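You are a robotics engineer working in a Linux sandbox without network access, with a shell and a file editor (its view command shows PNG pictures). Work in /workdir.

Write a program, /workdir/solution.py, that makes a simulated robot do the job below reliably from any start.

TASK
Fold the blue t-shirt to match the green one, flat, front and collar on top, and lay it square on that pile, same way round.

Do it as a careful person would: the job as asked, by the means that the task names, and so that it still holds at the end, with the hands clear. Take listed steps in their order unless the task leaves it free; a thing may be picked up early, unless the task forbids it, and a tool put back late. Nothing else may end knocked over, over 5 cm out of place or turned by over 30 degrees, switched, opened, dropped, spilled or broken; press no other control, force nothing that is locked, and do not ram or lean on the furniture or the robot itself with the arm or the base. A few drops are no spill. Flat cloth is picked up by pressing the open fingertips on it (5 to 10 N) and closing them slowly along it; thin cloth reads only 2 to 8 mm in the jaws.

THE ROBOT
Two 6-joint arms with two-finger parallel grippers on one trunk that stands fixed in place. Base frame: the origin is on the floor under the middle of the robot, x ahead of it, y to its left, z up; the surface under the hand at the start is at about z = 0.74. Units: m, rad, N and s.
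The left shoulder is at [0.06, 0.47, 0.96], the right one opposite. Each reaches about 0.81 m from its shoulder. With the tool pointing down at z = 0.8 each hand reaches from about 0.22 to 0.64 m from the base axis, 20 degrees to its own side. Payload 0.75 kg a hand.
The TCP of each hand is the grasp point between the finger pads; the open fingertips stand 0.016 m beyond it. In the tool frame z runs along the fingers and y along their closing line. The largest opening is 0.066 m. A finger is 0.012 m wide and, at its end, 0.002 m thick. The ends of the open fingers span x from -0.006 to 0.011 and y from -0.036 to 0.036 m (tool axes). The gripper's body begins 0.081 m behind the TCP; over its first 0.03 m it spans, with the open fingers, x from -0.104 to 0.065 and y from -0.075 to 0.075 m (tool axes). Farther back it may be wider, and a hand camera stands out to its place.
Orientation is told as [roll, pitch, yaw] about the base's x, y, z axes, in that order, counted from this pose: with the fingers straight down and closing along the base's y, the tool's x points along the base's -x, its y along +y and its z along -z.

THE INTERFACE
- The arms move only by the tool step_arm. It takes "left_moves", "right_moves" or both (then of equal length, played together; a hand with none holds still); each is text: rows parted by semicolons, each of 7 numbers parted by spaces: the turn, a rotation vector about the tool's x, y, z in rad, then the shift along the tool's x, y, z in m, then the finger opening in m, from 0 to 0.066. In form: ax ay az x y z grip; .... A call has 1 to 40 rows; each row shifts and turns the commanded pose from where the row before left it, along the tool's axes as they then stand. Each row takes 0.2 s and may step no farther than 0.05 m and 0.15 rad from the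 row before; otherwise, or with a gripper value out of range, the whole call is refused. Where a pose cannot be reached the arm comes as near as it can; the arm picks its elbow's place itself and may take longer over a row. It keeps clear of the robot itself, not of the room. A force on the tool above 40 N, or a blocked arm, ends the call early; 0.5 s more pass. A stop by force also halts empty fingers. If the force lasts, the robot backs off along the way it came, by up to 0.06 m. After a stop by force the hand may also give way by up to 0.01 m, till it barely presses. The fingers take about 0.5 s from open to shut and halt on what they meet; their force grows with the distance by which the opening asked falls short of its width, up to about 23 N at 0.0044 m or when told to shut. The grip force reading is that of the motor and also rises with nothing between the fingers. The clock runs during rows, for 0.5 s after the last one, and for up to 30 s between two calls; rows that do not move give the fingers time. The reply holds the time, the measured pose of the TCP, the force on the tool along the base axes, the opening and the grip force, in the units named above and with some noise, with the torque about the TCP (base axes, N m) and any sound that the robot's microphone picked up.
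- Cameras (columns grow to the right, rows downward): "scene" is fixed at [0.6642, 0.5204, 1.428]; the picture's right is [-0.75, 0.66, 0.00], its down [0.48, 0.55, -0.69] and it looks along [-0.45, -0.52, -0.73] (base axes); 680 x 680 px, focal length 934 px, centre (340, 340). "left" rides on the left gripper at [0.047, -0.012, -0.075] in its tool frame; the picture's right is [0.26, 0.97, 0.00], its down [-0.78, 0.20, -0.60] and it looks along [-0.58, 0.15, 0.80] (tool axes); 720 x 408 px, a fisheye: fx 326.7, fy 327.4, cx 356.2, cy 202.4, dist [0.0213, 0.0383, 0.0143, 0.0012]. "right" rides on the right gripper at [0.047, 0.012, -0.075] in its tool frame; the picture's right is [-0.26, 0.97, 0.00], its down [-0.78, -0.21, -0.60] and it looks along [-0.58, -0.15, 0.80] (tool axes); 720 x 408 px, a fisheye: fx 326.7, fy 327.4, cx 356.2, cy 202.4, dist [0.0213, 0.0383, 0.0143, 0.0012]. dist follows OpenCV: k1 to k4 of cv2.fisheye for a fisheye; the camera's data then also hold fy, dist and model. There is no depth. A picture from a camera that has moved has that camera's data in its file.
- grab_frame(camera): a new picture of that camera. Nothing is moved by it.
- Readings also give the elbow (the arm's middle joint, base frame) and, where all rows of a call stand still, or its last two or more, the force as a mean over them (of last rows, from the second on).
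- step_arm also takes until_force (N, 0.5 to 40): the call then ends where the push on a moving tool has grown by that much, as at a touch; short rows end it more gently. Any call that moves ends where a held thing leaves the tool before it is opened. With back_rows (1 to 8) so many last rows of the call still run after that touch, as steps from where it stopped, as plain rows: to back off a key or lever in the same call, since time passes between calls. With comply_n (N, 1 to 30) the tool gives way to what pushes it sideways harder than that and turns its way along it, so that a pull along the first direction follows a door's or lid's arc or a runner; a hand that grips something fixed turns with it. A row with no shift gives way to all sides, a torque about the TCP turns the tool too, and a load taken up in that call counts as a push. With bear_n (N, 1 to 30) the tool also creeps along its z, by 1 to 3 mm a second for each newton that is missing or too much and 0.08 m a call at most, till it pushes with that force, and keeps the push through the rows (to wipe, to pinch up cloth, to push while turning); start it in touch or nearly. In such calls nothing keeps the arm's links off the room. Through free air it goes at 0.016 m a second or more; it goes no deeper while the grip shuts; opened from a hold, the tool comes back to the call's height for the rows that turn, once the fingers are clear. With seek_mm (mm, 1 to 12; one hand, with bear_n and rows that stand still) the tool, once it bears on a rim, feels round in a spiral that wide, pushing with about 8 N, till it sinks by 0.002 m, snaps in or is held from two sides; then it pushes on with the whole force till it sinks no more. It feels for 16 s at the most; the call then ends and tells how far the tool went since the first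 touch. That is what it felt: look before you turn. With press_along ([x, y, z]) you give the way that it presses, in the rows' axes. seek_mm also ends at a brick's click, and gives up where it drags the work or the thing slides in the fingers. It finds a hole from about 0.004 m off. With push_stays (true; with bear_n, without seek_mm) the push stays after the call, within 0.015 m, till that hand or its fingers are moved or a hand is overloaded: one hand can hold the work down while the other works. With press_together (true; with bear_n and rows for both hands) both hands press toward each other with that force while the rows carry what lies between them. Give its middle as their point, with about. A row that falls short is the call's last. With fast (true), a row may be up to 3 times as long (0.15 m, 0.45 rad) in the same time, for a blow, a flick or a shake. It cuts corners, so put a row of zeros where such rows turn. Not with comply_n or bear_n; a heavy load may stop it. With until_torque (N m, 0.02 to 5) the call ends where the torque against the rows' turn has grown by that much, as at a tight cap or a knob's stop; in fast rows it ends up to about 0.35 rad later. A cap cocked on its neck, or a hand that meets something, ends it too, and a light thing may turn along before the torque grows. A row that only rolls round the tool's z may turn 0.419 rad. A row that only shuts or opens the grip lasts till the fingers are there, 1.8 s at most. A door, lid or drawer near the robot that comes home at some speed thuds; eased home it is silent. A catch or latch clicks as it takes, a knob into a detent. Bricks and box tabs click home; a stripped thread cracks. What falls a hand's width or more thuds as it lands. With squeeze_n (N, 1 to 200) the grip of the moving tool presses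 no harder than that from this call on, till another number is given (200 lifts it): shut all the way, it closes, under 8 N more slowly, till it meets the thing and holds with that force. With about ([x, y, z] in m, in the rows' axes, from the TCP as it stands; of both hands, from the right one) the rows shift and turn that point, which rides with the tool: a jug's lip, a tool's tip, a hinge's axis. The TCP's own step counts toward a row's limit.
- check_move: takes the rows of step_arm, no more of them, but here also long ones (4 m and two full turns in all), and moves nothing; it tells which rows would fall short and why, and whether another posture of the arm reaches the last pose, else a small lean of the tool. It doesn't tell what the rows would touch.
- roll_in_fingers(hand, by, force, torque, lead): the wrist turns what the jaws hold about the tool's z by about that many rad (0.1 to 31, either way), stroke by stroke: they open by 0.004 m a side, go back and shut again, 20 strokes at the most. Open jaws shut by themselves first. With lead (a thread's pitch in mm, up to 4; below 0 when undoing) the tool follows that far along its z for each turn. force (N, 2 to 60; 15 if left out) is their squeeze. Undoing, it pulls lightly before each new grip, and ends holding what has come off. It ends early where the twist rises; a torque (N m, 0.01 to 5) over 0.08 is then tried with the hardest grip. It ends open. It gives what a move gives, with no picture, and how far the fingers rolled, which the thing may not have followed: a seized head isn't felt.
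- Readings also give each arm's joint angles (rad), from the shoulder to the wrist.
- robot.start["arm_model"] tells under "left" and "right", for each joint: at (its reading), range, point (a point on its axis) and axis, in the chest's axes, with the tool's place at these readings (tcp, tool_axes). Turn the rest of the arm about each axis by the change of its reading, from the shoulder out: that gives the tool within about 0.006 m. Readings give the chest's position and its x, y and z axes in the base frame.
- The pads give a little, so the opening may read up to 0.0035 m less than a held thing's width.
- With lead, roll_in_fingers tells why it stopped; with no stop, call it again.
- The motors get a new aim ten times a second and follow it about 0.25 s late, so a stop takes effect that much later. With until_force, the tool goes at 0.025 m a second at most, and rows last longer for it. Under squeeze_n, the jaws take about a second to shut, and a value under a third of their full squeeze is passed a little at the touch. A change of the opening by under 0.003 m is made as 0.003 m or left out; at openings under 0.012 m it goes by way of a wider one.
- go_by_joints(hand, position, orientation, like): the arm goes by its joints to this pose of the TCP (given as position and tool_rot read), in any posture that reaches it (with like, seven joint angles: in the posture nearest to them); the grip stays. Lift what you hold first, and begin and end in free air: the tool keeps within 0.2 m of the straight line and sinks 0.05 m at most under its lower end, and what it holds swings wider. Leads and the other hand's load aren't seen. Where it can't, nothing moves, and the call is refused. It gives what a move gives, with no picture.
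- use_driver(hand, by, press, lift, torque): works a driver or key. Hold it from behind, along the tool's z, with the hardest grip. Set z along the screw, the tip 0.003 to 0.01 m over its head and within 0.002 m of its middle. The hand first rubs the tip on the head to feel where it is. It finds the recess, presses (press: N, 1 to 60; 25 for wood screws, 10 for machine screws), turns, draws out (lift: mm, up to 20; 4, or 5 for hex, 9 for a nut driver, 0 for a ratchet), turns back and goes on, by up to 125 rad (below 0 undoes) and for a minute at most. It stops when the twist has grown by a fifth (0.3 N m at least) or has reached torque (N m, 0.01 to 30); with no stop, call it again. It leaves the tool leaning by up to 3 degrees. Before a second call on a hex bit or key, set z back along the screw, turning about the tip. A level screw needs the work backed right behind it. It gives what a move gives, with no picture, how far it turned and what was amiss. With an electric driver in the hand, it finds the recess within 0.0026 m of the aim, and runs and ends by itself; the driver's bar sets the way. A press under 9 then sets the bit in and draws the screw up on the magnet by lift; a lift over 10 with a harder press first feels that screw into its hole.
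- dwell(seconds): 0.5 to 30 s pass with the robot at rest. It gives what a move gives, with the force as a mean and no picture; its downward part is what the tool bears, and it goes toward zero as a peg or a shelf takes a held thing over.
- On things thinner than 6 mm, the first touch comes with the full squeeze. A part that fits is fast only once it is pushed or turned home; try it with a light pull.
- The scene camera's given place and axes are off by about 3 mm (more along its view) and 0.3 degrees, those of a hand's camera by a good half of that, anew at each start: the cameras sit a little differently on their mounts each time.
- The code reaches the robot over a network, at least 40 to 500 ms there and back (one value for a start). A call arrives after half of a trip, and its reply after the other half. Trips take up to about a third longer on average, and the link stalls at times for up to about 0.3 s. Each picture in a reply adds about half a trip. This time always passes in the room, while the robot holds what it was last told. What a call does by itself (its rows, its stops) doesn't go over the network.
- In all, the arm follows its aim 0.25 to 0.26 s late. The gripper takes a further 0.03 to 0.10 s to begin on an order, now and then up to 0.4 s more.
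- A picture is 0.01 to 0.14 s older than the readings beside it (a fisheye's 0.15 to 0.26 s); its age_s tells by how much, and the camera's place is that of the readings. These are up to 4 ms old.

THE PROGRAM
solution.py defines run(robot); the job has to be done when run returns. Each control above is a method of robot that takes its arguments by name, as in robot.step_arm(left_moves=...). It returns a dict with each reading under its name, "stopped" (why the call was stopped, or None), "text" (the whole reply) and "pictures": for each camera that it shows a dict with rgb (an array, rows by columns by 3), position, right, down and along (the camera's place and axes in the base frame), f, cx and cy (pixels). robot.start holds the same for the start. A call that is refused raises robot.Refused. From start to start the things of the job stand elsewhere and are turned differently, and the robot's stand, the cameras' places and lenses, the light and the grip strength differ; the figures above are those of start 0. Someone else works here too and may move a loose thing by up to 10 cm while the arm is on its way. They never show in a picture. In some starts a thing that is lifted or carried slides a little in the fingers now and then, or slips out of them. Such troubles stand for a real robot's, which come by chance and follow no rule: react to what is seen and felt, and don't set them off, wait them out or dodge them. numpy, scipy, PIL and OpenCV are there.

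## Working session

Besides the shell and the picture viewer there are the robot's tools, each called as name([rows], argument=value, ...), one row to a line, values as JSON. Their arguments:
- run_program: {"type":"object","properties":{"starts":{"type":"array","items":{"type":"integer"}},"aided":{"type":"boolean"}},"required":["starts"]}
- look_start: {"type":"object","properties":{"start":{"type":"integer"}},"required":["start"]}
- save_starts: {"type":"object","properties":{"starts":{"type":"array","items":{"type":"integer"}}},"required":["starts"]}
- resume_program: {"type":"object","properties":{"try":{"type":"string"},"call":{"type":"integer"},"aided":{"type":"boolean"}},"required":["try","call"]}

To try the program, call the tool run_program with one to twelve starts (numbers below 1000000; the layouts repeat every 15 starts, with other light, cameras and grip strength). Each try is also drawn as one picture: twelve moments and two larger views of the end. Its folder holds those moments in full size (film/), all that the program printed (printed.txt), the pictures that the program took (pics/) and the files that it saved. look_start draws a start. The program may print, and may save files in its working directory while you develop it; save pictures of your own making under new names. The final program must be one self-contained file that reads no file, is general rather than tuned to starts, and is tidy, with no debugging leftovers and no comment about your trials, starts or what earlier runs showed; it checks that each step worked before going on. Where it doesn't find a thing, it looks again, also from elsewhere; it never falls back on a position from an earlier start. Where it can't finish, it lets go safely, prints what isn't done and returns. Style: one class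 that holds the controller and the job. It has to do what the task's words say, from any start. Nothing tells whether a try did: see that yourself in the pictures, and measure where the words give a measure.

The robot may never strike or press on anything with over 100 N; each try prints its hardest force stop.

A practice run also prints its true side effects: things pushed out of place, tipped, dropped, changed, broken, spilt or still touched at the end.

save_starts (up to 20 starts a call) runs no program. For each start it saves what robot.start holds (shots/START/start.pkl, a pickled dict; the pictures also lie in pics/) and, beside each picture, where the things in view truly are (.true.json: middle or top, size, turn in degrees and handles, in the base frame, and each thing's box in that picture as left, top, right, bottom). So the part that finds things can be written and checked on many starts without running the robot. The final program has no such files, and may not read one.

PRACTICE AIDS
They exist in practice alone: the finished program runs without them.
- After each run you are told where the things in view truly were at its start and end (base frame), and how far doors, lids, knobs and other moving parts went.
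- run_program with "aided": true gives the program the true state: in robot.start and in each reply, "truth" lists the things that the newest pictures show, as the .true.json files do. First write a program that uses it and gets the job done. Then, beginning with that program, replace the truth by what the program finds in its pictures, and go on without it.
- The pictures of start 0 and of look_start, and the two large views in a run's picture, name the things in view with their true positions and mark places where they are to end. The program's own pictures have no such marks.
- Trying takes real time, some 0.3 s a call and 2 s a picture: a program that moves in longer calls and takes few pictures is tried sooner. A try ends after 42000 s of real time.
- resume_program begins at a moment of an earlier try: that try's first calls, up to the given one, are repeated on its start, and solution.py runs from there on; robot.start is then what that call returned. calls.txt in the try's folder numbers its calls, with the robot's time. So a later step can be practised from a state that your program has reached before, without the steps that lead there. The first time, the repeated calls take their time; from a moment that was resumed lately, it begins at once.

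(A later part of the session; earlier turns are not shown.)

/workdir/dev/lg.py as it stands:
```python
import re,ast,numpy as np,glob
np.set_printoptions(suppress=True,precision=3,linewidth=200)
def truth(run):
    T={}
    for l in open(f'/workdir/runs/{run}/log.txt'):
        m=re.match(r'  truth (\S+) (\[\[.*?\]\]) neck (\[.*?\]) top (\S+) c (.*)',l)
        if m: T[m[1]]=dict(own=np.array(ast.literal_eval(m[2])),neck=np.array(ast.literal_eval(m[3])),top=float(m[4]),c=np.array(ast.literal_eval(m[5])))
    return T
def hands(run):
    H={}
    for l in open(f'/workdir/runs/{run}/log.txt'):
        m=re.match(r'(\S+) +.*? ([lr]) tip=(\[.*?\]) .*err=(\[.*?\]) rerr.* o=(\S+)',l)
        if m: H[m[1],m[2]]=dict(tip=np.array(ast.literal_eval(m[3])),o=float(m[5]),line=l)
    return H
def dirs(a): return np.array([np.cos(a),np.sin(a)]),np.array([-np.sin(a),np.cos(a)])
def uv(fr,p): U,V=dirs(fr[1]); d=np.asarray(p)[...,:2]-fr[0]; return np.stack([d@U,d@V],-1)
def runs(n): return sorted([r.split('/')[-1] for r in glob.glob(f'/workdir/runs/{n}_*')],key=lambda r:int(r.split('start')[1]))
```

```bash
cd /workdir/dev; sed -n 385,690p main.py
```

```text
        points = [np.zeros((0, 2))]
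        for view in views:
            spots, slope = self.on_plane(view, self.edge_rays(view, colour), z)
            spots = spots[slope > 0.6]
            points.append(spots[np.unique(np.round(spots / 0.004), axis=0, return_index=True)[1]])
        return np.vstack(points)

    def search(self, views, colour, z, shape, sweep):
        """The shape, moved to where it best covers a colour when turned by up to sweep degrees."""
        cell, corner, cells = 0.01, np.array([-0.2, -1.1]), (160, 220)
        votes = np.zeros(cells, np.float32)
        for view in views:
            labels = view["labels"][::3, ::3].ravel()
            spots, slope = self.on_plane(view, self.rays[view["camera"]][::3, ::3].reshape(-1, 3), z)
            index = np.round((spots - corner) / cell).astype(int)
            seen = (labels != HIDDEN) & (slope > 0.4) & ((index >= 0) & (index < cells)).all(1)
            np.add.at(votes, tuple(index[seen].T), np.where(labels[seen] == colour, 1, -1))
        middle = np.r_[outline(shape).mean(0), 0.0]
        matches = []
        for turn in rad(np.arange(-sweep, sweep + 1, 5)):
            polygon = outline(carried(shape, middle, np.array([0.4, 0.4, turn])))
            stamp = cv2.fillPoly(np.zeros((81, 81), np.float32), [np.round(polygon[:, ::-1] / cell).astype(np.int32)], 1)
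            scores = cv2.matchTemplate(np.sign(votes), stamp, cv2.TM_CCORR)
            best = np.array(np.unravel_index(scores.argmax(), scores.shape))
            matches.append((scores.max(), *(corner + cell * best + 0.4), turn))
        return carried(shape, middle, np.array(max(matches)[1:]))

    def measure(self, views, colour, z, guess, sweep, give=0.015):
        """The shape that best fits the rim of a colour, its creases giving a little, and the share that it fits."""
        shape = self.search(views, colour, z, guess, sweep)
        rim = self.edge_points(views, colour, z)
        points = rim[np.abs(distances(outline(shape), rim)) < 0.06]
        if len(points) < 60:
            return shape, 0.0
        middle = np.r_[outline(shape).mean(0), 0.0]

        def varied(x):
            cut = shape + np.r_[0, 0, 0, give * x[3:]]
            return carried(cut, middle, middle + x[:3] * [0.03, 0.03, rad(6)])

        shape = varied(robust_fit(lambda x: distances(outline(varied(x)), points), 9))
        gaps = np.abs(distances(outline(shape), rim))
        return shape, (gaps[gaps < 0.2] < 0.012).mean()

    def viewpoint(self, hand, xy, z, yaw, tilt=0.0):
        """A pose to look from, drawn in toward the shoulder until the hand needs little more lean."""
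        p = tilted((max(xy[0], 0.28), xy[1]), z, yaw, tilt, OPEN)
        while strain(hand, p) > 0.025:
            p[:2] -= 0.01 * unit(p[:2] - SHOULDER[hand][:2])
        return p

    def find_blue(self, z, *guesses, give=0.015):
        """Look down on the blue shirt from both sides, and from elsewhere if need be, for the shape that fits it."""
        polygon = outline(guesses[0])
        middle = (polygon.min(0) + polygon.max(0)) / 2
        spread = max(0.155, 0.4 * np.ptp(polygon[:, 1]))
        views = []
        for height, wider, enough in ((1.03, 0.0, 0.82), (1.10, 0.08, 0.72), (1.00, 0.04, 0.62)):
            poses = {hand: self.viewpoint(hand, middle + [0, s * (spread + wider)], height, -s * np.pi / 2)
                     for hand, s in SIDE.items()}
            apart = {hand: np.r_[KEEP, (self.aim[hand][1:] + p[1:]) / 2] for hand, p in poses.items()}
            apart = {hand: np.r_[p[:2], max(p[2], 0.92), p[3:]] for hand, p in apart.items()}
            self.move(self.lifted(), (apart, FREE), (poses, FREE), rest=2)
            views += [self.look(hand) for hand in SIDE]
            shape, share = max((self.measure(views, BLUE, z, guess, 30, give) for guess in guesses), key=lambda fit: fit[1])
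            if share > enough:
                return shape
        raise RuntimeError("the blue shirt does not lie as it should")

    def find_pile(self, guess, colour=GREEN, give=0.015):
        """Look down on the pile's top shirt with the right hand, and from elsewhere if need be."""
        self.move(self.lifted(), ({"left": self.parked("left")}, FREE))
        frame, views = box(guess)[0], []
        for shift in ((-0.11, 0.02), (-0.05, 0.03), (-0.07, 0.12), (-0.07, -0.12)):
            self.move(({"right": self.viewpoint("right", place(frame, shift), 1.04, wrap(frame[2]), -8)}, FREE), rest=2)
            views.append(self.look("right"))
            if len(views) > 1:
                shape, share = self.measure(views, colour, RIM_ON_PILE[colour], guess, 40, give)
                if share > 0.6:
                    return shape
        raise RuntimeError("the pile cannot be made out")

    def corner_shift(self, hand, shape, corner, z):
        """How far a corner lies from where it is expected, seen from close by; None if it is not there."""
        polygon = outline(shape)
        points = self.edge_points([self.look(hand)], BLUE, z)
        points = points[np.linalg.norm(points - corner, axis=1) < 0.06]
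        if len(points) < 10:
            return None
        shift = 0.02 * robust_fit(lambda x: distances(polygon, points - 0.02 * x), 2)
        return shift if (np.abs(distances(polygon, points - shift)) < 0.008).mean() > 0.5 else None

    def calibrate(self):
        """Find the flat shirt and the pile, and the joints' errors from the shirt's outline."""
        shirt = np.r_[0.25, 0.1, 0.0, LIES_OPEN, LIES_OPEN]
        self.move(({hand: self.viewpoint(hand, (0.40, 0.08 + 0.22 * s), 1.06, -s * np.pi / 2)
                    for hand, s in SIDE.items()}, FREE), rest=2)
        views = [self.look(camera) for camera in ("scene", "left", "right")]
        shirt = self.search(views, BLUE, TABLE, shirt, 60)
        for u, v, z, yaw, tilt in ((0.10, 0.24, 0.92, -80, 25), (0.24, 0.19, 0.94, -10, 0), (0.22, 0.14, 1.02, 60, -15)):
            self.move(({hand: self.viewpoint(hand, place(shirt, (u, s * v)), z, s * rad(yaw), tilt)
                        for hand, s in SIDE.items()}, FREE), rest=2)
            views += [self.look(hand) for hand in SIDE]
        shirt = self.search(views, BLUE, TABLE, shirt, 30)
        rims = []
        for view in views:
            rays = self.edge_rays(view, BLUE)
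            spots, slope = self.on_plane(view, rays, TABLE)
            rays = rays[(slope > 0.4) & (np.abs(distances(outline(shirt), spots)) < 0.1)]
            rims.append(rays[::len(rays) // 120 + 1])

        def unpack(x):
            errors = {"left": JOINT_ERROR * x[:6], "right": JOINT_ERROR * x[6:12]}
            return errors, shirt + np.r_[x[12:15] * [0.05, 0.05, rad(10)], np.zeros(6)]

        def residuals(x):
            errors, moved = unpack(x)
            spots, slopes = zip(*(self.on_plane(v, r, TABLE + 0.002, errors) for v, r in zip(views, rims)))
            spots = (spots[0] + 0.002 * x[15:],) + spots[1:]
            return distances(outline(moved), np.vstack(spots)) * np.concatenate(slopes)

        x = robust_fit(residuals, 17)
        if sum(map(len, rims)) < 300 or np.median(np.abs(residuals(x))) > 0.004:
            raise RuntimeError("the flat blue shirt cannot be made out")
        self.joint_errors, shirt = unpack(x)
        self.aim = {hand: self.true_pose(hand) for hand in SIDE}
        return shirt

    # Handling cloth

    def pinch(self, shape, grasps, z, depth, over=0.11, back=0.0, seen_again=False):
        """Pinch the cloth with both hands. grasps holds by hand the pose, the corner and the way out of it.

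        Each hand first checks on its corner, from as far back as is asked.
        """
        def hover(hand, height):
            p = grasps[hand][0]
            lean = p[4:6] - leaning(450 * back, p[3])
            return pose(p[:2] + shifts[hand] - back * heading(p[3]), TABLE + height, p[3], lean, OPEN)

        shifts = {hand: np.zeros(2) for hand in grasps}
        self.move(self.lifted(TABLE + over), ({hand: hover(hand, over) for hand in shifts}, FREE))
        for attempt in range(3):
            self.move(({hand: hover(hand, 0.05 + back / 3) for hand in shifts}, 0.03), rest=2)
            presses = {}
            for hand in shifts:
                p, corner, out = grasps[hand]
                moved = np.r_[shape[:2] + shifts[hand], shape[2:]]
                shift = self.corner_shift(hand, moved, corner + shifts[hand], z)
                if shift is not None:
                    shifts[hand] = shifts[hand] + shift
                elif not seen_again:
                    return self.let_go()
                xy = p[:2] + shifts[hand] - 0.004 * unit(p[:2] - SHOULDER[hand][:2]) - 0.004 * attempt * out
                lean = p[4:6] - rad(V["roll"] + 2 * attempt) * out
                presses[hand] = pose(xy, TABLE - depth - 0.002 * attempt, p[3], lean, p[6])
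            self.move(({hand: np.r_[p[:2], TABLE + 0.035 + back / 2, p[3:]] for hand, p in presses.items()}, 0.008 + back / 5),
                      ({hand: pose(z=TABLE + 0.01) for hand in presses}, 0.015), (presses, 0.012))
            self.set_grip(presses, 0.0)
            shifts = {hand: shift for hand, shift in shifts.items() if not self.holds(hand)}
            if not shifts:
                return True
            self.move(({hand: pose(z=TABLE + 0.05) for hand in shifts}, 0.03))
        return self.let_go()

    def let_go(self):
        """Open both hands and lift them off. Always False, as it ends a step that went wrong."""
        self.set_grip(SIDE, 0.04)
        self.move(self.lifted())
        return False

    def slide(self, poses, centre, shift, turn, depth, spread=0.0):
        """Press the shut fingers on the cloth and slide it, turning it about a centre."""
        def key(part, z):
            return {hand: pose(centre + part * shift + (1 + part * spread) * turned(p[:2] - centre, part * turn),
                               TABLE + z, p[3] + part * turn, turned(p[4:6], part * turn), 0.0)
                    for hand, p in poses.items()}

        if self.move(self.lifted(), (key(0, 0.10), FREE), (key(0, 0.03), 0.035), (key(0, -depth), 0.015)):
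            self.move(*[(key(part, 0.004 - depth), 0.022) for part in (0.25, 0.5, 0.75, 1.0)])
        self.move(self.lifted(TABLE + 0.10))

    # Folding the sides

    def corner_grasp(self, hand, side, shirt, corner, out, bite):
        """How to pinch a corner of the flat shirt: (pose, corner, way out) and the point held, or None."""
        corner, out = place(shirt, corner * [1, side]), turned(unit(out) * [1, side], shirt[2])
        opening = bite + 0.007
        options = sorted(((turn, tilt) for turn in range(-35, 36, 5) for tilt in range(-14, 45, 2)),
                         key=lambda option: option[0] ** 2 + option[1] ** 2)
        for turn, tilt in options:
            yaw = shirt[2] + wrap(bearing(out) - side * np.pi / 2 - shirt[2]) + rad(turn)
            closing = side * heading(yaw + np.pi / 2)
            inner = corner - bite * unit(out + closing)
            ahead = np.interp(tilt, [-15, 0, 15], [-0.003, 0.004, 0.011])
            p = tilted(inner + closing * (opening / 2 + 0.001) + ahead * heading(yaw), TABLE - 0.01, yaw, tilt, opening)
            if strain(hand, p) <= 0 and p[0] > TRUNK_FRONT + 0.04 and clears_trunk(self.motor_pose(hand, p), self.trunk):
                return (p, corner, closing), np.abs(local(shirt, inner))
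        return None

    def side_grasps(self, side, shirt):
        """By hand, the grasps of one side's cuff (by that side's hand) and hem; None if out of reach."""
        grasps = {hand: self.corner_grasp(hand, side, shirt, CUFF_CORNER, (0.27, 0.96), 0.032) if s == side
                  else self.corner_grasp(hand, side, shirt, HEM_CORNER, (-1, 1), V["hem_bite"])
                  for hand, s in SIDE.items()}
        return grasps if all(grasps.values()) else None

    def bring_in_reach(self, side, shirt):
        """Slide the shirt by the least that lets both hands pinch one side of it."""
        shifts = sorted(((x, y) for x in np.arange(-0.12, 0.13, 0.02) for y in np.arange(-0.12, 0.13, 0.04)),
                        key=lambda shift: np.hypot(shift[0], 1.5 * shift[1]))
        for shift in map(np.array, shifts):
            if all(self.side_grasps(side, np.r_[shirt[:2] + shift + (spare, 0), shirt[2:]]) for spare in (-0.02, 0.012)):
                break
        else:
            raise RuntimeError("the shirt lies out of reach")
        ahead = [(u, v) for u in (0.335, 0.29, 0.24) for v in np.arange(0.125, 0.21 if u > 0.3 else 0.14, 0.01)]
        for u, v in ahead * int(shift[0] >= 0) + [(0.08, 0.125)]:
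            poses = {hand: tilted(place(shirt, (u, v * s)), TABLE, -s * rad(52)) for hand, s in SIDE.items()}
            if all(strain(hand, p + np.r_[by, np.zeros(5)]) < 0.10 for hand, p in poses.items() for by in (0 * shift, shift)):
                break
        self.slide(poses, place(shirt, (u, 0)), shift, 0.0, 0.010, spread=0.04)
        return np.r_[shirt[:2] + shift, shirt[2:]]

    def fold_side(self, side, shirt, grasps, goal, hem, shoulder):
        """Draw the shirt taut to a goal frame by one side and fold that side in, with its crease at these |v|."""
        slant = (shoulder - hem) / SHOULDER_U
        drag, arc = [{} for _ in range(5)], [{} for _ in range(5)]
        for hand, (_, (u, v)) in grasps.items():
            cuff = SIDE[hand] == side
            start = self.aim[hand]
            yaw = start[3] + goal[2] - shirt[2]
            over_pile = cuff and side < 0
            height, slack = (0.07, 0.02) if over_pile else (0.035, 0.007) if cuff else (0.022, 0.006)
            end = within_reach(hand, tilted(place(goal, (u, side * (v - slack))), TABLE + height, yaw, grip=0.0))
            for key, part in zip(drag, (0.12, 0.3, 0.5, 0.75, 1.0)):
                key[hand] = start + (end - start) * np.array([part, part, 0, part ** 2, part ** 2, part ** 2, 1])
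                key[hand][2] = TABLE + height * min(1, 0.5 + part) + (SAG if cuff or side < 0 else SAG / 3)
            flap = v - hem - slant * u
            lean = leaning(0 if cuff else V["hem_lean"], goal[2] + side * np.pi / 2)
            peak = flap * (0.82 if cuff else V["arc"])
            for key, part, rise, sag in zip(arc, (0.275, 0.5, 0.725, 0.9, 0.985), (0.83, 1, 0.85, 0.51, 0.24), (1, 1, 0.5, 0, 0)):
                xy = place(goal, (u + 2 * flap * slant * part, side * (v - 2 * flap * part)))
                z = TABLE + max(height * (part < 0.5), peak * rise, 0.028) + SAG * sag
                key[hand] = pose(xy, z, yaw + (goal[2] - yaw) * part, lean * part, 0.0)
        unfolded = np.r_[goal, shirt[3:]]
        folded = unfolded.copy()
        folded[CREASE[side]] = 0.0, hem, shoulder
        if self.move(*[(key, 0.025) for key in drag]) and self.move(*[(key, 0.03) for key in arc]):
            self.set_grip(SIDE, 0.03)
            inward = heading(goal[2] - side * np.pi / 2)
            self.move(({hand: pose(self.aim[hand][:2] + V["back"] * inward, self.aim[hand][2] + 0.025) for hand in SIDE}, 0.02))
        else:
            self.move(({hand: np.r_[p[:2], TABLE + 0.03, p[3:]] for hand, p in drag[-1].items()}, 0.03))
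            self.let_go()
        return self.find_blue(TABLE + 0.005, folded, unfolded)

    def fold_sides(self, shirt, width):
        """Fold both sides in to a width. The shoulders are kept narrow, as they spread when the packet hangs."""
        first = -1 if shirt[1] > 0 else 1
        for side, y, angle, creases in ((first, 0.005, 6, V["first"]), (-first, 0.025, 0, V["second"])):
            hem, shoulder = width / 2 + np.array(creases)
            if side != first:
                hem += np.clip(width / 2 - 0.007 - shirt[CREASE[first]][1], -0.012, 0.012) / 2
                shoulder += np.clip(width / 2 - 0.009 - shirt[CREASE[first]][2], -0.012, 0.012) / 2
            for attempt in range(5):
                grasps = self.side_grasps(side, shirt)
                if grasps is None:
                    shirt = self.find_blue(TABLE + 0.005, self.bring_in_reach(side, shirt))
                elif self.pinch(shirt, {hand: grasp for hand, (grasp, _) in grasps.items()}, TABLE + 0.003, 0.011,
                                seen_again=attempt > 1):
                    goal = np.array([V["gx"], side * max(y, side * shirt[1] + 0.022), side * rad(angle)])
                    shirt = self.fold_side(side, shirt, grasps, goal, hem, shoulder)
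                else:
                    shirt = self.find_blue(TABLE + 0.005, shirt)
                if not np.isnan(shirt[CREASE[side]]).any():
                    break
            else:
                raise RuntimeError("a side of the shirt could not be folded in")
        return shirt

    # Folding the hem up and turning the packet

    def pinch_end(self, shape, bite, opening, inset, tilts, splay, z, over):
        """Pinch a folded shape across its near corners. Gives the shape and, by hand, the place held in its box."""
        for attempt in range(3):
            (corners, angle), grasps = near_end(shape), {}
            for (hand, s), corner, tilt in zip(SIDE.items(), corners, tilts):
                out = -heading(angle - s * rad(splay))
                xy = corner + turned((bite, -s * inset), angle) + opening / 2 * out
                grasps[hand] = facing(hand, xy, TABLE, angle, tilt, 0.0, splay, opening), corner, out
            if self.pinch(shape, grasps, z, 0.003, over, back=0.04, seen_again=attempt > 0):
                left, right = (local(box(shape)[0], grasps[hand][0][:2]) for hand in SIDE)
                across = np.linalg.norm((self.aim["left"] - self.aim["right"])[:2]) * unit(left - right)
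                return shape, {hand: (left + right + s * across) / 2 for hand, s in SIDE.items()}
            shape = self.find_blue(z - 0.002, shape)
        raise RuntimeError("the end of the folded shirt could not be pinched")

    def fold_hem(self, strip):
        """Lift the hem, which draws the collar nearer, and lay it just short of the shoulders."""
        end = 0.279 - V["hem_gap"]
        way = [(0.0, 0.04, 0), (-0.015, 0.10, 0), (-0.045, 0.175, 0), (end - 0.252, 0.168, 0), (end - 0.18, 0.168, 0.3),
               (end - 0.099, 0.129, 0.6), (end - 0.036, 0.076, 0.9), (end, 0.04, 1)]
        for _ in range(3):
            strip, _ = self.pinch_end(strip, 0.034, 0.048, 0.024, (36, 36), V["splay"], TABLE + 0.008, 0.11)
            angle = box(strip)[0][2]
```

```bash
cd /workdir/dev; diff main16.py main.py | head -300; cat variants.py; cat wrap.py; cat mk.sh
```

```text
50,51c50,52
< V = dict(first=(-0.013, 0.003), second=(-0.005, -0.004), arc=0.9, hem_bite=0.042, hem_lean=35, roll=1.5, back=0.02, gx=0.283,
<          hem_gap=0.043, hem_pitch=-15, splay=15, bite=0.030, inset=0.026, p0=25, pe=15, taut=0.5, op=0.05, cm=0.025, end=0.008, u0=0.013)
---
> V = dict(first=(-0.008, 0.003), second=(-0.002, -0.002), arc=0.9, hem_bite=0.042, hem_lean=35, roll=1.5, back=0.02, gx=0.283,
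>          hem_gap=0.033, hem_pitch=0, splay=15, bite=0.038, open=0.060, inset=0.027, tilts=(36, 22), tsplay=20, wide=0.0,
>          p0=-12, pe=0, taut=0.6, op=0.035, cm=0.02, end=0.004, u0=0.008, zend=0.026, dv=0.0, da=0)
97,101d97
< def near_corners(shape):
<     """The left and the right corner at the end away from the collar."""
<     return outline(shape)[[0, -1]]
< 
< 
105c101
<     near = near_corners(shape).mean(0)
---
>     near = outline(shape)[[0, -1]].mean(0)
111a108,114
> def near_end(shape):
>     """The left and the right corner of the end that faces the robot, and the angle that leads away from it."""
>     angle = box(shape)[0][2]
>     collar = np.cos(angle) < 0
>     return outline(shape)[[-2, 1] if collar else [0, -1]], wrap(angle + np.pi * collar)
> 
> 
213c216
< def clears_trunk(p):
---
> def clears_trunk(p, front):
215c218
<     return p[0] > TRUNK_FRONT + 0.04 and ((hull[:, 0] > TRUNK_FRONT) | (hull[:, 2] > 0.85)).all()
---
>     return ((hull[:, 0] > front) | (hull[:, 2] > 0.85)).all()
233a237
>         self.trunk = TRUNK_FRONT + 0.004
281a286,287
>             if "robot's body" in self.reply["text"]:
>                 self.trunk = min(self.trunk + 0.003, TRUNK_FRONT + 0.03)
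430c436
<     def find_blue(self, z, *guesses):
---
>     def find_blue(self, z, *guesses, give=0.015):
443c449
<             shape, share = max((self.measure(views, BLUE, z, guess, 30) for guess in guesses), key=lambda fit: fit[1])
---
>             shape, share = max((self.measure(views, BLUE, z, guess, 30, give) for guess in guesses), key=lambda fit: fit[1])
575c581
<             if strain(hand, p) <= 0 and clears_trunk(p):
---
>             if strain(hand, p) <= 0 and p[0] > TRUNK_FRONT + 0.04 and clears_trunk(self.motor_pose(hand, p), self.trunk):
595,596c601,602
<         u, widths = (0.335, np.arange(0.125, 0.21, 0.01)) if shift[0] >= 0 else (0.08, [0.125])
<         for v in widths:
---
>         ahead = [(u, v) for u in (0.335, 0.29, 0.24) for v in np.arange(0.125, 0.21 if u > 0.3 else 0.14, 0.01)]
>         for u, v in ahead * int(shift[0] >= 0) + [(0.08, 0.125)]:
598c604
<             if all(strain(hand, p + np.r_[shift, np.zeros(5)]) < 0.10 for hand, p in poses.items()):
---
>             if all(strain(hand, p + np.r_[by, np.zeros(5)]) < 0.10 for hand, p in poses.items() for by in (0 * shift, shift)):
662c668
<     def pinch_end(self, shape, bite, inset, tilt, splay, z, over):
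---
>     def pinch_end(self, shape, bite, opening, inset, tilts, splay, z, over):
665,671c671,675
<             frame, grasps = box(shape)[0], {}
<             ahead = np.sign(np.cos(frame[2]))
<             for (hand, s), corner in zip(SIDE.items(), near_corners(shape)[::int(ahead)]):
<                 out = -heading(frame[2] - s * rad(splay))
<                 xy = corner + turned((bite, -s * ahead * inset), frame[2]) + (bite / 2 + 0.007) * out
<                 p = facing(hand, xy, TABLE, bearing(ahead * heading(frame[2])), tilt, 0.0, splay, bite + 0.014)
<                 grasps[hand] = p, corner, out
---
>             (corners, angle), grasps = near_end(shape), {}
>             for (hand, s), corner, tilt in zip(SIDE.items(), corners, tilts):
>                 out = -heading(angle - s * rad(splay))
>                 xy = corner + turned((bite, -s * inset), angle) + opening / 2 * out
>                 grasps[hand] = facing(hand, xy, TABLE, angle, tilt, 0.0, splay, opening), corner, out
673,675c677,679
<                 held = {hand: local(frame, p[:2]) for hand, (p, _, _) in grasps.items()}
<                 wider = np.linalg.norm((self.aim["left"] - self.aim["right"])[:2]) - np.linalg.norm(held["left"] - held["right"])
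<                 return shape, {hand: held[hand] + (0, s * ahead * wider / 2) for hand, s in SIDE.items()}
---
>                 left, right = (local(box(shape)[0], grasps[hand][0][:2]) for hand in SIDE)
>                 across = np.linalg.norm((self.aim["left"] - self.aim["right"])[:2]) * unit(left - right)
>                 return shape, {hand: (left + right + s * across) / 2 for hand, s in SIDE.items()}
685c689
<             strip, _ = self.pinch_end(strip, 0.034, 0.024, 36, V["splay"], TABLE + 0.008, 0.11)
---
>             strip, _ = self.pinch_end(strip, 0.034, 0.048, 0.024, (36, 36), V["splay"], TABLE + 0.008, 0.11)
719c723
<             packet = self.find_blue(TABLE + 0.01, carried(packet, frame, frame + np.r_[shift, turn]), packet)
---
>             packet = self.find_blue(TABLE + 0.01, carried(packet, frame, frame + np.r_[shift, turn]), packet, give=0.0)
727,729c731,732
<         far, near = (np.linalg.norm(place(frames, (u, 0.07)) - SHOULDER["left"][:2], axis=-1)
<                      for u in (size[0] / 2 + 0.018, 0.038 - size[0] / 2))
<         return np.maximum.reduce([far - 0.758, near - 0.695, (0.355 - frames[..., 0]) / 3])
---
>         far = np.linalg.norm(place(frames, (size[0] / 2 - 0.04, 0.075)) - SHOULDER["left"][:2], axis=-1)
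>         return np.maximum(far - 0.685, (0.365 - frames[..., 0]) / 3)
771,772c774,778
<     def plan_fetch(self, frame, size):
<         """The push toward a frame at which both hands reach the pile with room beside it, and that frame."""
---
>     def plan_fetch(self, frame, size, limit):
>         """The push toward where both hands reach the pile, short of a limit in y, and its left edge there."""
>         def edge(frames):
>             return np.maximum(*(place(frames, size / 2 * [u, 1])[..., 1] for u in (-1, 1)))
> 
774,776c780,781
<             edge = np.maximum(*(place(ends, size / 2 * [u, 1])[..., 1] for u in (-1, 1)))
<             return (5 * np.maximum(self.overreach(ends, size) + 0.011, 0) + np.maximum(ends[..., 0] - 0.46, 0)
<                     + 0.3 * edge + 0.3 * (ends[..., 2] - rad(9)) ** 2)
---
>             return (5 * np.maximum(self.overreach(ends, size) + 0.011, 0) + 5 * np.maximum(edge(ends) - limit, 0)
>                     + 0.5 * np.maximum(ends[..., 0] - 0.44, 0) + 0.3 * edge(ends) + 0.15 * (ends[..., 2] - rad(9)) ** 2)
778c783,784
<         return self.plan_push(frame, size, cost)
---
>         push, end = self.plan_push(frame, size, cost)
>         return push, edge(end)
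795c801
<     def fetch_pile(self, pile):
---
>     def fetch_pile(self, pile, limit):
801c807
<             pile = self.find_pile(carried(pile, frame, self.push_pile(frame, size, self.plan_fetch(frame, size)[0])))
---
>             pile = self.find_pile(carried(pile, frame, self.push_pile(frame, size, self.plan_fetch(frame, size, limit)[0])))
822,823c828,829
<         """Lift the packet by its fold, let it hang and lay it down from the pile's far edge."""
<         packet, held = self.pinch_end(packet, V["bite"], V["inset"], 33, 0, TABLE + 0.011, 0.14)
---
>         """Lift the packet by its shoulders and hem, let it hang and lay it down from the pile's near edge."""
>         packet, held = self.pinch_end(packet, V["bite"], V["open"], V["inset"], V["tilts"], V["tsplay"], TABLE + 0.008, 0.14)
825,832d830
<         held = {hand: held[hand] * [1, -1] + (0, 0.003 * s) for hand, s in SIDE.items()}
<         hang = length - 0.012
<         top = PILE_TOP + hang + 0.03
< 
<         def key(at, u, z, pitch, tilt=20, wider=0.0):
<             return {hand: facing(hand, place(at, held[hand] + (u, s * wider)), z, wrap(at[2]), 33 if s > 0 else tilt, pitch)
<                     for hand, s in SIDE.items()}
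< 
834,837c832,845
<         over = np.r_[(self.aim["left"] + self.aim["right"])[:2] / 2 + turned(middle, start[2]), start[2] + np.pi]
<         far, near = size[0] / 2 + length / 2 + V["u0"] - 0.005, V["end"]
<         keys = [(key(over, u, z, V["p0"] * part, 33), 0.03)
<                 for u, z, part in ((0, 0.79, 0.2), (-0.01, 0.87, 0.5), (-0.027, 0.94, 0.8), (-0.04, top, 1))]
---
>         held = {hand: (held[hand] - (middle[0], 0)) * [1, -1] + (0, V["wide"] * s) for hand, s in SIDE.items()}
>         hang = length - V["bite"] - 0.016
>         top = PILE_TOP + hang + 0.045
> 
>         def key(at, u, z, pitch, splay=0.0, wider=0.0):
>             return {hand: facing(hand, place(at, held[hand] + (u, s * wider)), z, wrap(at[2]), tilt, pitch, splay)
>                     for (hand, s), tilt in zip(SIDE.items(), V["tilts"])}
> 
>         over = np.r_[0, 0, start[2] + np.pi]
>         over[:2] = (self.aim["left"] + self.aim["right"])[:2] / 2 - turned(sum(held.values()) / 2, over[2])
>         frame = np.r_[place(frame, (0, V["dv"])), frame[2] + rad(V["da"])]
>         near, far = -length / 2 - V["u0"], hang - length / 2 + V["end"]
>         keys = [(key(over, u, z, V["p0"] * part, V["tsplay"] * (1 - part)), 0.03)
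>                 for u, z, part in ((0, 0.79, 0.0), (0.01, 0.86, 0.3), (0.025, 0.93, 0.7), (0.03, top, 1))]
841,843c849,852
<             z = PILE_TOP + 0.022 + hang * height - 0.035 * (1 - part)
<             lower.append((key(frame, far + (near - far) * part, z, V["p0"] + (V["pe"] - V["p0"]) * part), 0.022))
<         if not (self.move(*keys) and self.move((key(frame, far, top, V["p0"]), 0.025), rest=2) and self.move(*lower)):
---
>             z = PILE_TOP + V["zend"] + hang * height - 0.025 * (1 - part)
>             lower.append((key(frame, near + (far - near) * part, z, V["p0"] + (V["pe"] - V["p0"]) * part), 0.022))
>         if not (self.move(*keys) and self.move((key(frame, near, top, V["p0"]), 0.025), rest=2)
>                 and self.move(*lower[:3]) and self.move(*lower[3:])):
848,849c857,858
<         self.move((key(frame, near - V["cm"], PILE_TOP + 0.05, V["pe"], wider=0.012), 0.015),
<                   (key(frame, near - V["cm"], 0.92, 0, wider=0.04), 0.04))
---
>         self.move((key(frame, far + V["cm"], PILE_TOP + V["zend"] + 0.035, V["pe"], wider=0.02), 0.015),
>                   (key(frame, far + V["cm"], 0.92, 0, wider=0.05), 0.04))
859,861c868,869
<         edge = place(self.plan_fetch(frame, size)[1], size / 2 * [[-1, 1], [1, 1]])
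<         beside = max(0.08, np.interp(0.47, *edge.T) + 0.185, edge[:, 1].max() + 0.125)
<         packet = self.turn_packet(packet, np.array([0.37, beside, np.pi]))
---
>         beside = max(0.09, self.plan_fetch(frame, size, 0.02)[1] + 0.14)
>         packet = self.turn_packet(packet, np.array([0.39, beside, np.pi]))
864c872
<         pile = top = self.fetch_pile(pile)
---
>         pile = top = self.fetch_pile(pile, outline(packet)[:, 1].min() - 0.025)
_K=[.3821,.2256,.2633,.3554,.3826,.1375,.1806,.1555,.245,.2651,.3841,.2657,.2262,.4006,.2509]
_B=dict(tsplay=0,open=0.064); _C=dict(bite=0.032,open=0.052); _D=dict(pe=-12,p0=-20); _E=dict(pe=15)
VARIANTS={_K[1]:_B,_K[8]:_B,_K[2]:_C,_K[9]:_C,_K[3]:_D,_K[10]:_D,_K[4]:_E,_K[12]:_E,_K[13]:dict(tsplay=35)}


# ---- development wrapper ----
import pickle as _pk, time as _tm, traceback as _tb
_LOG=open('log.txt','w'); _PICS=[]; _TAG=['start']; _T={}; _t0=_tm.time(); _F=[None]
np.set_printoptions(suppress=True,precision=3,linewidth=250)
def print(*a): _LOG.write(' '.join(str(x) for x in a)+'\n'); _LOG.flush()
def _deg(a): return np.round(np.degrees(a),1)
def _save():
    if _F[0] is not None and not _FAKE: _pk.dump(_PICS,open('log.pkl','wb'))
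class _Spy:
    def __init__(s,r): s.r=r; s.start=r.start; s.Refused=r.Refused; s.n=0; s.last=r.start; s.note(r.start)
    def note(s,r):
        for o in r.get('truth') or []: _T[o['name'].split()[-2]]=o
    def step_arm(s,**k):
        s.n+=1; s.last=r=s.r.step_arm(**k)
        extra=[x for x in r['text'].split('\n') if 'stopped' in x or 'out of reach' in x]
        if extra: print('SHORT',_TAG[0],s.n,extra)
        return r
    def grab_frame(s,camera,debug=''):
        s.n+=1; r=s.r.grab_frame(camera=camera); s.note(r); p=r['pictures'][camera]; f=_F[0]
        if not _FAKE:
            _PICS.append(dict(tag=_TAG[0]+debug,cam=camera,n=s.n,pic={k:v for k,v in p.items() if k!='rgb'},read={'truth':r.get('truth')},last={k:v for k,v in s.last.items() if k not in('pictures','arm_model','truth')},
                sent=dict(f.sent),err=dict(f.joint_errors),jpg=cv2.imencode('.jpg',p['rgb'],[cv2.IMWRITE_JPEG_QUALITY,85 if debug else 95,cv2.IMWRITE_JPEG_SAMPLING_FACTOR,cv2.IMWRITE_JPEG_SAMPLING_FACTOR_444])[1].tobytes()))
        return r
def _state(f,tag,hands=SIDE):
    for h in hands:
        p=f.true_pose(h); print(f"  {tag:10s} c={f.robot.n} t={f.reply['time_s']} w={_tm.time()-_t0:.0f} {h[0]} tip={p[:3].round(3).tolist()} rot={_deg(p[3:6]).round().astype(int).tolist()} err={np.round((p-f.aim[h])[:3]*1000).astype(int).tolist()} F={f.reply[h+'_ft_force']} o={f.reply[h+'_opening']}")
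def _truth():
    b=_T.get('blue')
    if b: print('  truth',_TAG[0],b['own_corners'],'neck',b['neck'],'top',b['top_z'],'c',b['corners'])
def _shape(s):
    o=f'fr={s[:2].round(3).tolist()} {_deg(s[2])} cuts={np.round(s[3:]*1000).tolist()}'
    if not np.isnan(s).any(): fr,sz=box(s); o+=f' box={fr[:2].round(3).tolist()} {_deg(wrap(fr[2]))} {sz.round(3).tolist()}'
    return o
class _Dev(ShirtFolder):
    def tag(s,t): _TAG[0]=t
    def calibrate(s):
        s.tag('cal'); r=super().calibrate(); print('CAL',{h:_deg(e).tolist() for h,e in s.joint_errors.items()},_shape(r),'t',s.reply['time_s']); _truth(); return r
    def measure(s,views,colour,z,guess,sweep,*a):
        r,share=super().measure(views,colour,z,guess,sweep,*a)
        if _PICS and _PICS[-1].get('fit',{}).get('share',-1)>=share: print('  other',round(share,2)); return r,share
        if _FAKE and share<0.6: return r,share
        if _PICS: _PICS[-1]['fit']=dict(n=len(views),colour=colour,z=z,guess=guess,sweep=sweep,shape=r,share=share)
        print('FIT',_TAG[0],'blue' if colour==BLUE else 'green',len(views),round(share,2),_shape(r),f't={s.reply["time_s"]} w={_tm.time()-_t0:.0f} c={s.robot.n}')
        if colour==BLUE: _truth()
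        if z>0.76: print('  pile',{k:(_T[k]['centre'][:2],_T[k]['yaw']+90) for k in('green','red') if k in _T})
        _save(); return r,share
    def corner_shift(s,hand,shape,corner,z):
        r=super().corner_shift(hand,shape,corner,z); print('  shift',_TAG[0],hand,None if r is None else np.round(r*1000))
        if _PICS: _PICS[-1]['corner']=dict(shape=shape,corner=corner,z=z,shift=r)
        return r
    def snap(s,t,cams=('scene','left','right')):
        for c in cams: s.robot.grab_frame(c,t)
        _truth()
    def set_grip(s,hands,opening):
        _state(s,_TAG[0]+('press' if opening==0 else 'down'),hands); s.snap('press' if opening==0 else 'down',tuple(hands) if opening==0 else ('scene','left','right')); super().set_grip(hands,opening)
        if opening==0: _state(s,_TAG[0]+'shut',hands); s.snap('shut',tuple(hands))
    def move(s,*k,**kw):
        r=super().move(*k,**kw)
        if all(s.aim[h][6]==0 and s.holds(h) for h in SIDE) and not _FAKE: _state(s,_TAG[0]+'held'); s.snap('held')
        return r
    def side_grasps(s,side,*a):
        if _TAG[0]!='pre' or not s.bringing: s.tag('L' if side>0 else 'R')
        return super().side_grasps(side,*a)
    bringing=False
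    def fold_side(s,side,*a): print('CREASE',side,np.round(a[3:],3)); print('GRASP',{h:(g[0][0][:2].round(3).tolist(),_deg(g[0][0][3:6]).tolist(),g[1].round(3).tolist()) for h,g in a[1].items()},'goal',a[2]); return super().fold_side(side,*a)
    def fold_sides(s,*a):
        if V.get('stop')=='look': raise RuntimeError('stop')
        return super().fold_sides(*a)
    def bring_in_reach(s,*a): s.tag('pre'); s.bringing=True; r=super().bring_in_reach(*a); s.bringing=False; print('BRING',(r-a[1])[:2]); return r
    def fold_hem(s,*a): s.tag('H'); return super().fold_hem(*a)
    def turn_packet(s,*a): s.tag('W'); print('TURN goal',a[1]); return super().turn_packet(*a)
    def push_pile(s,frame,size,push): s.tag('P'); r=super().push_pile(frame,size,push); print('PUSH',frame[:2],_deg(frame[2]),'goal',r[:2],_deg(r[2]),'expect',r[:2],_deg(r[2])); print('  push',_deg(push[0]),push[1].round(3),_deg(push[2:])); return r
    def lay_on_pile(s,*a): s.tag('T'); return super().lay_on_pile(*a)
_VARS=VARIANTS
def run(robot):
    global _FAKE; _FAKE=type(robot).__name__=='Fake2'
    V.update(_VARS.get('all',{})); V.update(_VARS.get(robot.start['left_position'][1],{})); print(V)
    f=_F[0]=_Dev(_Spy(robot))
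    if _FAKE: robot.attach(f)
    try: f.run(); f.tag('end'); f.snap('',('scene',)); print('END',f.reply['time_s'],_T)
    except Exception: print(_tb.format_exc())
    finally: _save()
#!/bin/bash
cd /workdir/dev; (cat main.py; echo; cat variants.py; cat wrap.py) > ../solution.py
```

```bash
cd /workdir/dev; sed -n '/def pinch_end/,/def fold_hem/p;/def lay_on_pile/,$p' main16.py; cat fin.py hang.py score.py; cat show.py | head -120
```

```text
    def pinch_end(self, shape, bite, inset, tilt, splay, z, over):
        """Pinch a folded shape across its near corners. Gives the shape and, by hand, the place held in its box."""
        for attempt in range(3):
            frame, grasps = box(shape)[0], {}
            ahead = np.sign(np.cos(frame[2]))
            for (hand, s), corner in zip(SIDE.items(), near_corners(shape)[::int(ahead)]):
                out = -heading(frame[2] - s * rad(splay))
                xy = corner + turned((bite, -s * ahead * inset), frame[2]) + (bite / 2 + 0.007) * out
                p = facing(hand, xy, TABLE, bearing(ahead * heading(frame[2])), tilt, 0.0, splay, bite + 0.014)
                grasps[hand] = p, corner, out
            if self.pinch(shape, grasps, z, 0.003, over, back=0.04, seen_again=attempt > 0):
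                held = {hand: local(frame, p[:2]) for hand, (p, _, _) in grasps.items()}
                wider = np.linalg.norm((self.aim["left"] - self.aim["right"])[:2]) - np.linalg.norm(held["left"] - held["right"])
                return shape, {hand: held[hand] + (0, s * ahead * wider / 2) for hand, s in SIDE.items()}
            shape = self.find_blue(z - 0.002, shape)
        raise RuntimeError("the end of the folded shirt could not be pinched")

    def fold_hem(self, strip):
    def lay_on_pile(self, packet, pile):
        """Lift the packet by its fold, let it hang and lay it down from the pile's far edge."""
        packet, held = self.pinch_end(packet, V["bite"], V["inset"], 33, 0, TABLE + 0.011, 0.14)
        (start, (length, _)), (frame, size) = box(packet), box(pile)
        held = {hand: held[hand] * [1, -1] + (0, 0.003 * s) for hand, s in SIDE.items()}
        hang = length - 0.012
        top = PILE_TOP + hang + 0.03

        def key(at, u, z, pitch, tilt=20, wider=0.0):
            return {hand: facing(hand, place(at, held[hand] + (u, s * wider)), z, wrap(at[2]), 33 if s > 0 else tilt, pitch)
                    for hand, s in SIDE.items()}

        middle = sum(held.values()) / 2
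        over = np.r_[(self.aim["left"] + self.aim["right"])[:2] / 2 + turned(middle, start[2]), start[2] + np.pi]
        far, near = size[0] / 2 + length / 2 + V["u0"] - 0.005, V["end"]
        keys = [(key(over, u, z, V["p0"] * part, 33), 0.03)
                for u, z, part in ((0, 0.79, 0.2), (-0.01, 0.87, 0.5), (-0.027, 0.94, 0.8), (-0.04, top, 1))]
        lower = []
        for part in (0.04, 0.2, 0.4, 0.6, 0.78, 0.92, 1.0):
            height = (1 - part) * (1 - V["taut"]) + V["taut"] * np.sqrt(1 - part ** 2) * (1 - 0.3 * part ** 2)
            z = PILE_TOP + 0.022 + hang * height - 0.035 * (1 - part)
            lower.append((key(frame, far + (near - far) * part, z, V["p0"] + (V["pe"] - V["p0"]) * part), 0.022))
        if not (self.move(*keys) and self.move((key(frame, far, top, V["p0"]), 0.025), rest=2) and self.move(*lower)):
            self.move(({hand: pose(z=PILE_TOP + 0.06) for hand in SIDE}, 0.03))
            self.let_go()
            raise RuntimeError("the folded shirt slipped out of the fingers")
        self.set_grip(SIDE, V["op"])
        self.move((key(frame, near - V["cm"], PILE_TOP + 0.05, V["pe"], wider=0.012), 0.015),
                  (key(frame, near - V["cm"], 0.92, 0, wider=0.04), 0.04))
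        return self.find_pile(carried(packet, start, frame), BLUE)

    # The job

    def do_job(self):
        shirt = self.calibrate()
        pile = self.find_pile(np.r_[0.12, -0.33, 0.0, FOLDED, FOLDED])
        frame, size = box(pile)
        packet = self.fold_hem(self.fold_sides(self.find_blue(TABLE + 0.003, shirt), size[1]))
        edge = place(self.plan_fetch(frame, size)[1], size / 2 * [[-1, 1], [1, 1]])
        beside = max(0.08, np.interp(0.47, *edge.T) + 0.185, edge[:, 1].max() + 0.125)
        packet = self.turn_packet(packet, np.array([0.37, beside, np.pi]))
        pile = self.find_pile(pile)
        home = box(pile)[0]
        pile = top = self.fetch_pile(pile)
        colour = GREEN
        try:
            if self.overreach(*box(pile)) > 0.01:
                raise RuntimeError("the pile could not be pushed within reach of both hands")
            top, colour = self.lay_on_pile(packet, pile), BLUE
        finally:
            self.return_pile(pile, home, top, colour)

    def run(self):
        try:
            self.do_job()
        except (RuntimeError, self.robot.Refused) as trouble:
            print("Not done:", trouble)
            self.let_go()
        self.move(self.lifted(0.95), ({hand: self.parked(hand) for hand in SIDE}, FREE))


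def run(robot):
    ShirtFolder(robot).run()
import sys
from show import *
from lg import runs
ims=[]
for r in runs(sys.argv[1]):
    ii=fitidx(r,['T']) or fitidx(r,['W','H'])
    if ii: ims.append(single(r,ii[-1],1,(0.16,0.16),0.0009))
tile(ims,4)
import re,ast,sys,numpy as np
from lg import runs
for n in sys.argv[1:]:
  for r in runs(n):
    L=open(f'/workdir/runs/{r}/log.txt').read().split('\n'); prev=''; o=[]; tips={}
    for l in L:
        m=re.match(r'  (T\w+) .* ([lr]) tip=(\[.*?\]) .* o=(\S+)',l)
        if m: prev=m[1]; tips[m[2]]=np.array(ast.literal_eval(m[3]))
        m=re.match(r'  truth T (\[\[.*?\]\]) neck (\[.*?\]) top (\S+) c (.*)',l)
        if m and len(tips)==2 and prev in('Tpress','Theld'):
            own,neck=np.array(ast.literal_eval(m[1])),np.array(ast.literal_eval(m[2])); a,b=tips['l'],tips['r']; e=(a-b)/np.linalg.norm(a-b); f=np.cross(e,[0,0,1])
            d=lambda p:'(%d,%d,%d)'%tuple(np.array([(p-neck)@f,(p-neck)@e,p[2]-neck[2]])*1000)
            o.append(f'{prev[1:]} {d(own[0])}{d(own[1])}'+(f' sl{d(own[2])}{d(own[3])}' if len(o)in(0,2) else ''))
    print(r[9:],' | '.join(o[:4]))
import re,ast,sys,numpy as np
from lg import runs
import main as M
P=[(.499,-.256,7),(.572,-.359,-22),(.411,-.404,8),(.457,-.265,-22),(.378,-.325,-9),(.44,-.46,31),(.468,-.355,14),(.467,-.42,-12),(.40,-.335,2),(.441,-.314,3),(.421,-.257,1),(.454,-.301,-19),(.514,-.313,-2),(.394,-.259,6),(.456,-.423,-15)]
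def end(r):
    t=open(f'/workdir/runs/{r}/log.txt').read(); m=re.search(r'^END (\S+) (.*)',t,re.M)
    return t,(ast.literal_eval(m[2]) if m else None),(m[1] if m else '')
def line(r):
    t,T,tm=end(r); k=int(r.split('start')[1]); notes=re.findall(r'^(Not done.*|Traceback|SHORT \S+)',t,re.M)
    if not T or 'blue' not in T or 'green' not in T: return f'{k:3d} '+str(notes)
    b,g=T['blue'],T['green']; fr=np.r_[g['centre'][:2],np.radians(g['yaw']+90)]; loc=lambda p:M.local(fr,np.array(p)[...,:2])*1000
    c=loc(b['corners']); far=c[np.argsort(c[:,0])[2:]]; near=c[np.argsort(c[:,0])[:2]]; far=far[np.argsort(-far[:,1])]; near=near[np.argsort(-near[:,1])]; n=loc(b['neck']); own=loc(b['own_corners'])
    L,R=max(far[0,1],near[0,1]),min(far[1,1],near[1,1]); un=near[:,0].min(); uf=max(n[0]+14,far[:,0].max(),own[:,0].max())
    ang=np.degrees(M.bearing(far.mean(0)-near.mean(0))); h=P[k%15]
    return (f'{k:3d} len {uf-un:4.0f} wid sh {far[0,1]-far[1,1]:4.0f} fold {near[0,1]-near[1,1]:4.0f} | edges far {uf-114.5:+4.0f} near {-un-114.5:+4.0f} L {L-94.5:+4.0f} R {-R-94.5:+4.0f} | neck v {n[1]-(L+R)/2:+3.0f} ang {ang:+4.1f} skew {near[0,0]-near[1,0]:+3.0f} hem u {own[0,0]-n[0]:+4.0f} {own[1,0]-n[0]:+4.0f} v {own[0,1]:+4.0f} {own[1,1]:+4.0f} top {(b["top_z"]-.782)*1000:3.0f} open {b["lies_open"]}'
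      f' | pile {np.hypot(fr[0]-h[0],fr[1]-h[1])*1000:3.0f} {np.degrees(fr[2])-h[2]:+3.0f} t={tm} {notes or ""}')
if __name__=='__main__':
    for n in sys.argv[1:]:
        for r in runs(n): print(line(r))
import sys,numpy as np,cv2
from sheet import *
import main as M
from scipy.spatial.transform import Rotation as Rot
def cam(e,err=None):
    p=e['pic']; C=np.array(p['position'],float); R=camR(p); h=e['cam']
    if h=='scene': return R,C
    f=M.ShirtFolder.__new__(M.ShirtFolder); f.reply=e['last']; read=f.read_pose(h,e['sent'][h]); tw=(err or e['err'])[h]@M.joint_twists(h,read); T=Rot.from_rotvec(tw[:3]).as_matrix()
    return T@R, read[:3]+tw[3:]+T@(C-read[:3])
def poly(im,e,P,z,col,R,C):
    Q=np.vstack([np.linspace(a,b,8) for a,b in zip(P,np.roll(P,-1,0))]); uv=project(e['pic'],np.c_[Q,np.full(len(Q),z)],R,C)
    cv2.polylines(im,[np.round(uv*4).astype(np.int32)],True,col,1,cv2.LINE_AA,2)
def label(im,t): cv2.putText(im,t,(5,15),0,0.5,(255,0,0),1); return im
def name(run): return run.split('start')[1]
def fits(run,tags=None,scale=1,colour=None):
    L=load(run); out=[]
    for i,e in enumerate(L):
        if 'fit' in e and (not tags or e['tag'] in tags) and (colour is None or e['fit']['colour']==colour):
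            f=e['fit']
            for v in L[i-min(f['n'],2)+1:i+1]:
                im=bright(v['pic']['rgb']); R,C=cam(v)
                if f['shape'] is not None: poly(im,v,M.outline(f['shape']),f['z'],(255,255,0),R,C)
                else: poly(im,v,M.outline(f['guess']),f['z'],(255,0,0),R,C)
                out.append(label(cv2.resize(im,None,fx=scale,fy=scale,interpolation=cv2.INTER_AREA),f"{name(run)} {v['tag']} {v['cam'][0]} {v['n']}"))
    return out
def top(e,c,z,half=0.17,res=0.001):
    R,C=cam(e); return bright(ortho(e['pic'],z,(c[0]-half,c[0]+half),(c[1]-half,c[1]+half),res,R,C))
def crop(e,c,z=0.78,half=110,scale=1.5):
    u,v=project(e['pic'],np.array([c[0],c[1],z])); im=cv2.copyMakeBorder(bright(e['pic']['rgb']),300,300,300,300,0); u=int(np.clip(u,-150,800))+300; v=int(np.clip(v,-150,800))+300
    return cv2.resize(im[v-half:v+half,u-half:u+half],None,fx=scale,fy=scale,interpolation=cv2.INTER_CUBIC)
def merged(run,i,half=(0.27,0.27),res=0.0016,c=None,draw=True):
    L=load(run); e=L[i]; f=e['fit']; sh=f['shape'] if f['shape'] is not None else f['guess']; P=M.outline(sh); c=(P.min(0)+P.max(0))/2 if c is None else np.array(c)
    x=(c[0]-half[0],c[0]+half[0]); y=(c[1]-half[1],c[1]+half[1]); ims=[]
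    for v in L[i-1:i+1]:
        R,C=cam(v); p=dict(v['pic']); p['rgb']=bright(p['rgb']); im=ortho(p,f['z'],x,y,res,R,C); ok=cv2.erode((im.max(-1)>95).astype(np.uint8),np.ones((5,5)))>0
        Y=np.arange(y[1],y[0],-res)[None,:]+0*ok; ims.append((im,ok*(1/(0.01+np.abs(Y-C[1])))))
    im=np.where((ims[0][1]>ims[1][1])[...,None],ims[0][0],ims[1][0]).copy()
    if draw:
        for q in P: cv2.circle(im,(int((y[1]-q[1])/res),int((x[1]-q[0])/res)),1,(255,255,0),-1)
    return label(im,f"{name(run)} {e['tag']} {e['n']}"+(' NONE' if f['shape'] is None else ''))
def fitidx(run,tags,colour=M.BLUE): return [i for i,e in enumerate(load(run)) if 'fit' in e and e['tag'] in tags and e['fit']['colour']==colour]
def single(run,i,k=0,half=(0.15,0.15),res=0.0011):
    L=load(run); e=L[i]; f=e['fit']; sh=f['shape'] if f['shape'] is not None else f['guess']; P=M.outline(sh); c=(P.min(0)+P.max(0))/2
    x=(c[0]-half[0],c[0]+half[0]); y=(c[1]-half[1],c[1]+half[1]); v=L[i-k]; R,C=cam(v); p=dict(v['pic']); p['rgb']=bright(p['rgb']); im=ortho(p,f['z'],x,y,res,R,C)
    for q in P: cv2.circle(im,(int((y[1]-q[1])/res),int((x[1]-q[0])/res)),1,(255,255,0),-1)
    return label(im,f"{name(run)} {e['tag']} {v['cam'][0]} {e['n']}"+(' NONE' if f['shape'] is None else ''))
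def corners(run,tags,scale=0.63,cams=('left','right')):
    out=[]
    for e in load(run):
        if 'corner' in e and e['tag'] in tags and e['cam'] in cams:
            k=e['corner']; im=bright(e['pic']['rgb']); R,C=cam(e); P=M.outline(k['shape']); poly(im,e,P,k['z'],(255,0,0),R,C)
            if k['shift'] is not None: poly(im,e,P+k['shift'],k['z'],(255,255,0),R,C)
            out.append(label(cv2.resize(im,None,fx=scale,fy=scale,interpolation=cv2.INTER_AREA),f"{name(run)} {e['tag']} {e['cam'][0]} {e['n']}"))
    return out
```

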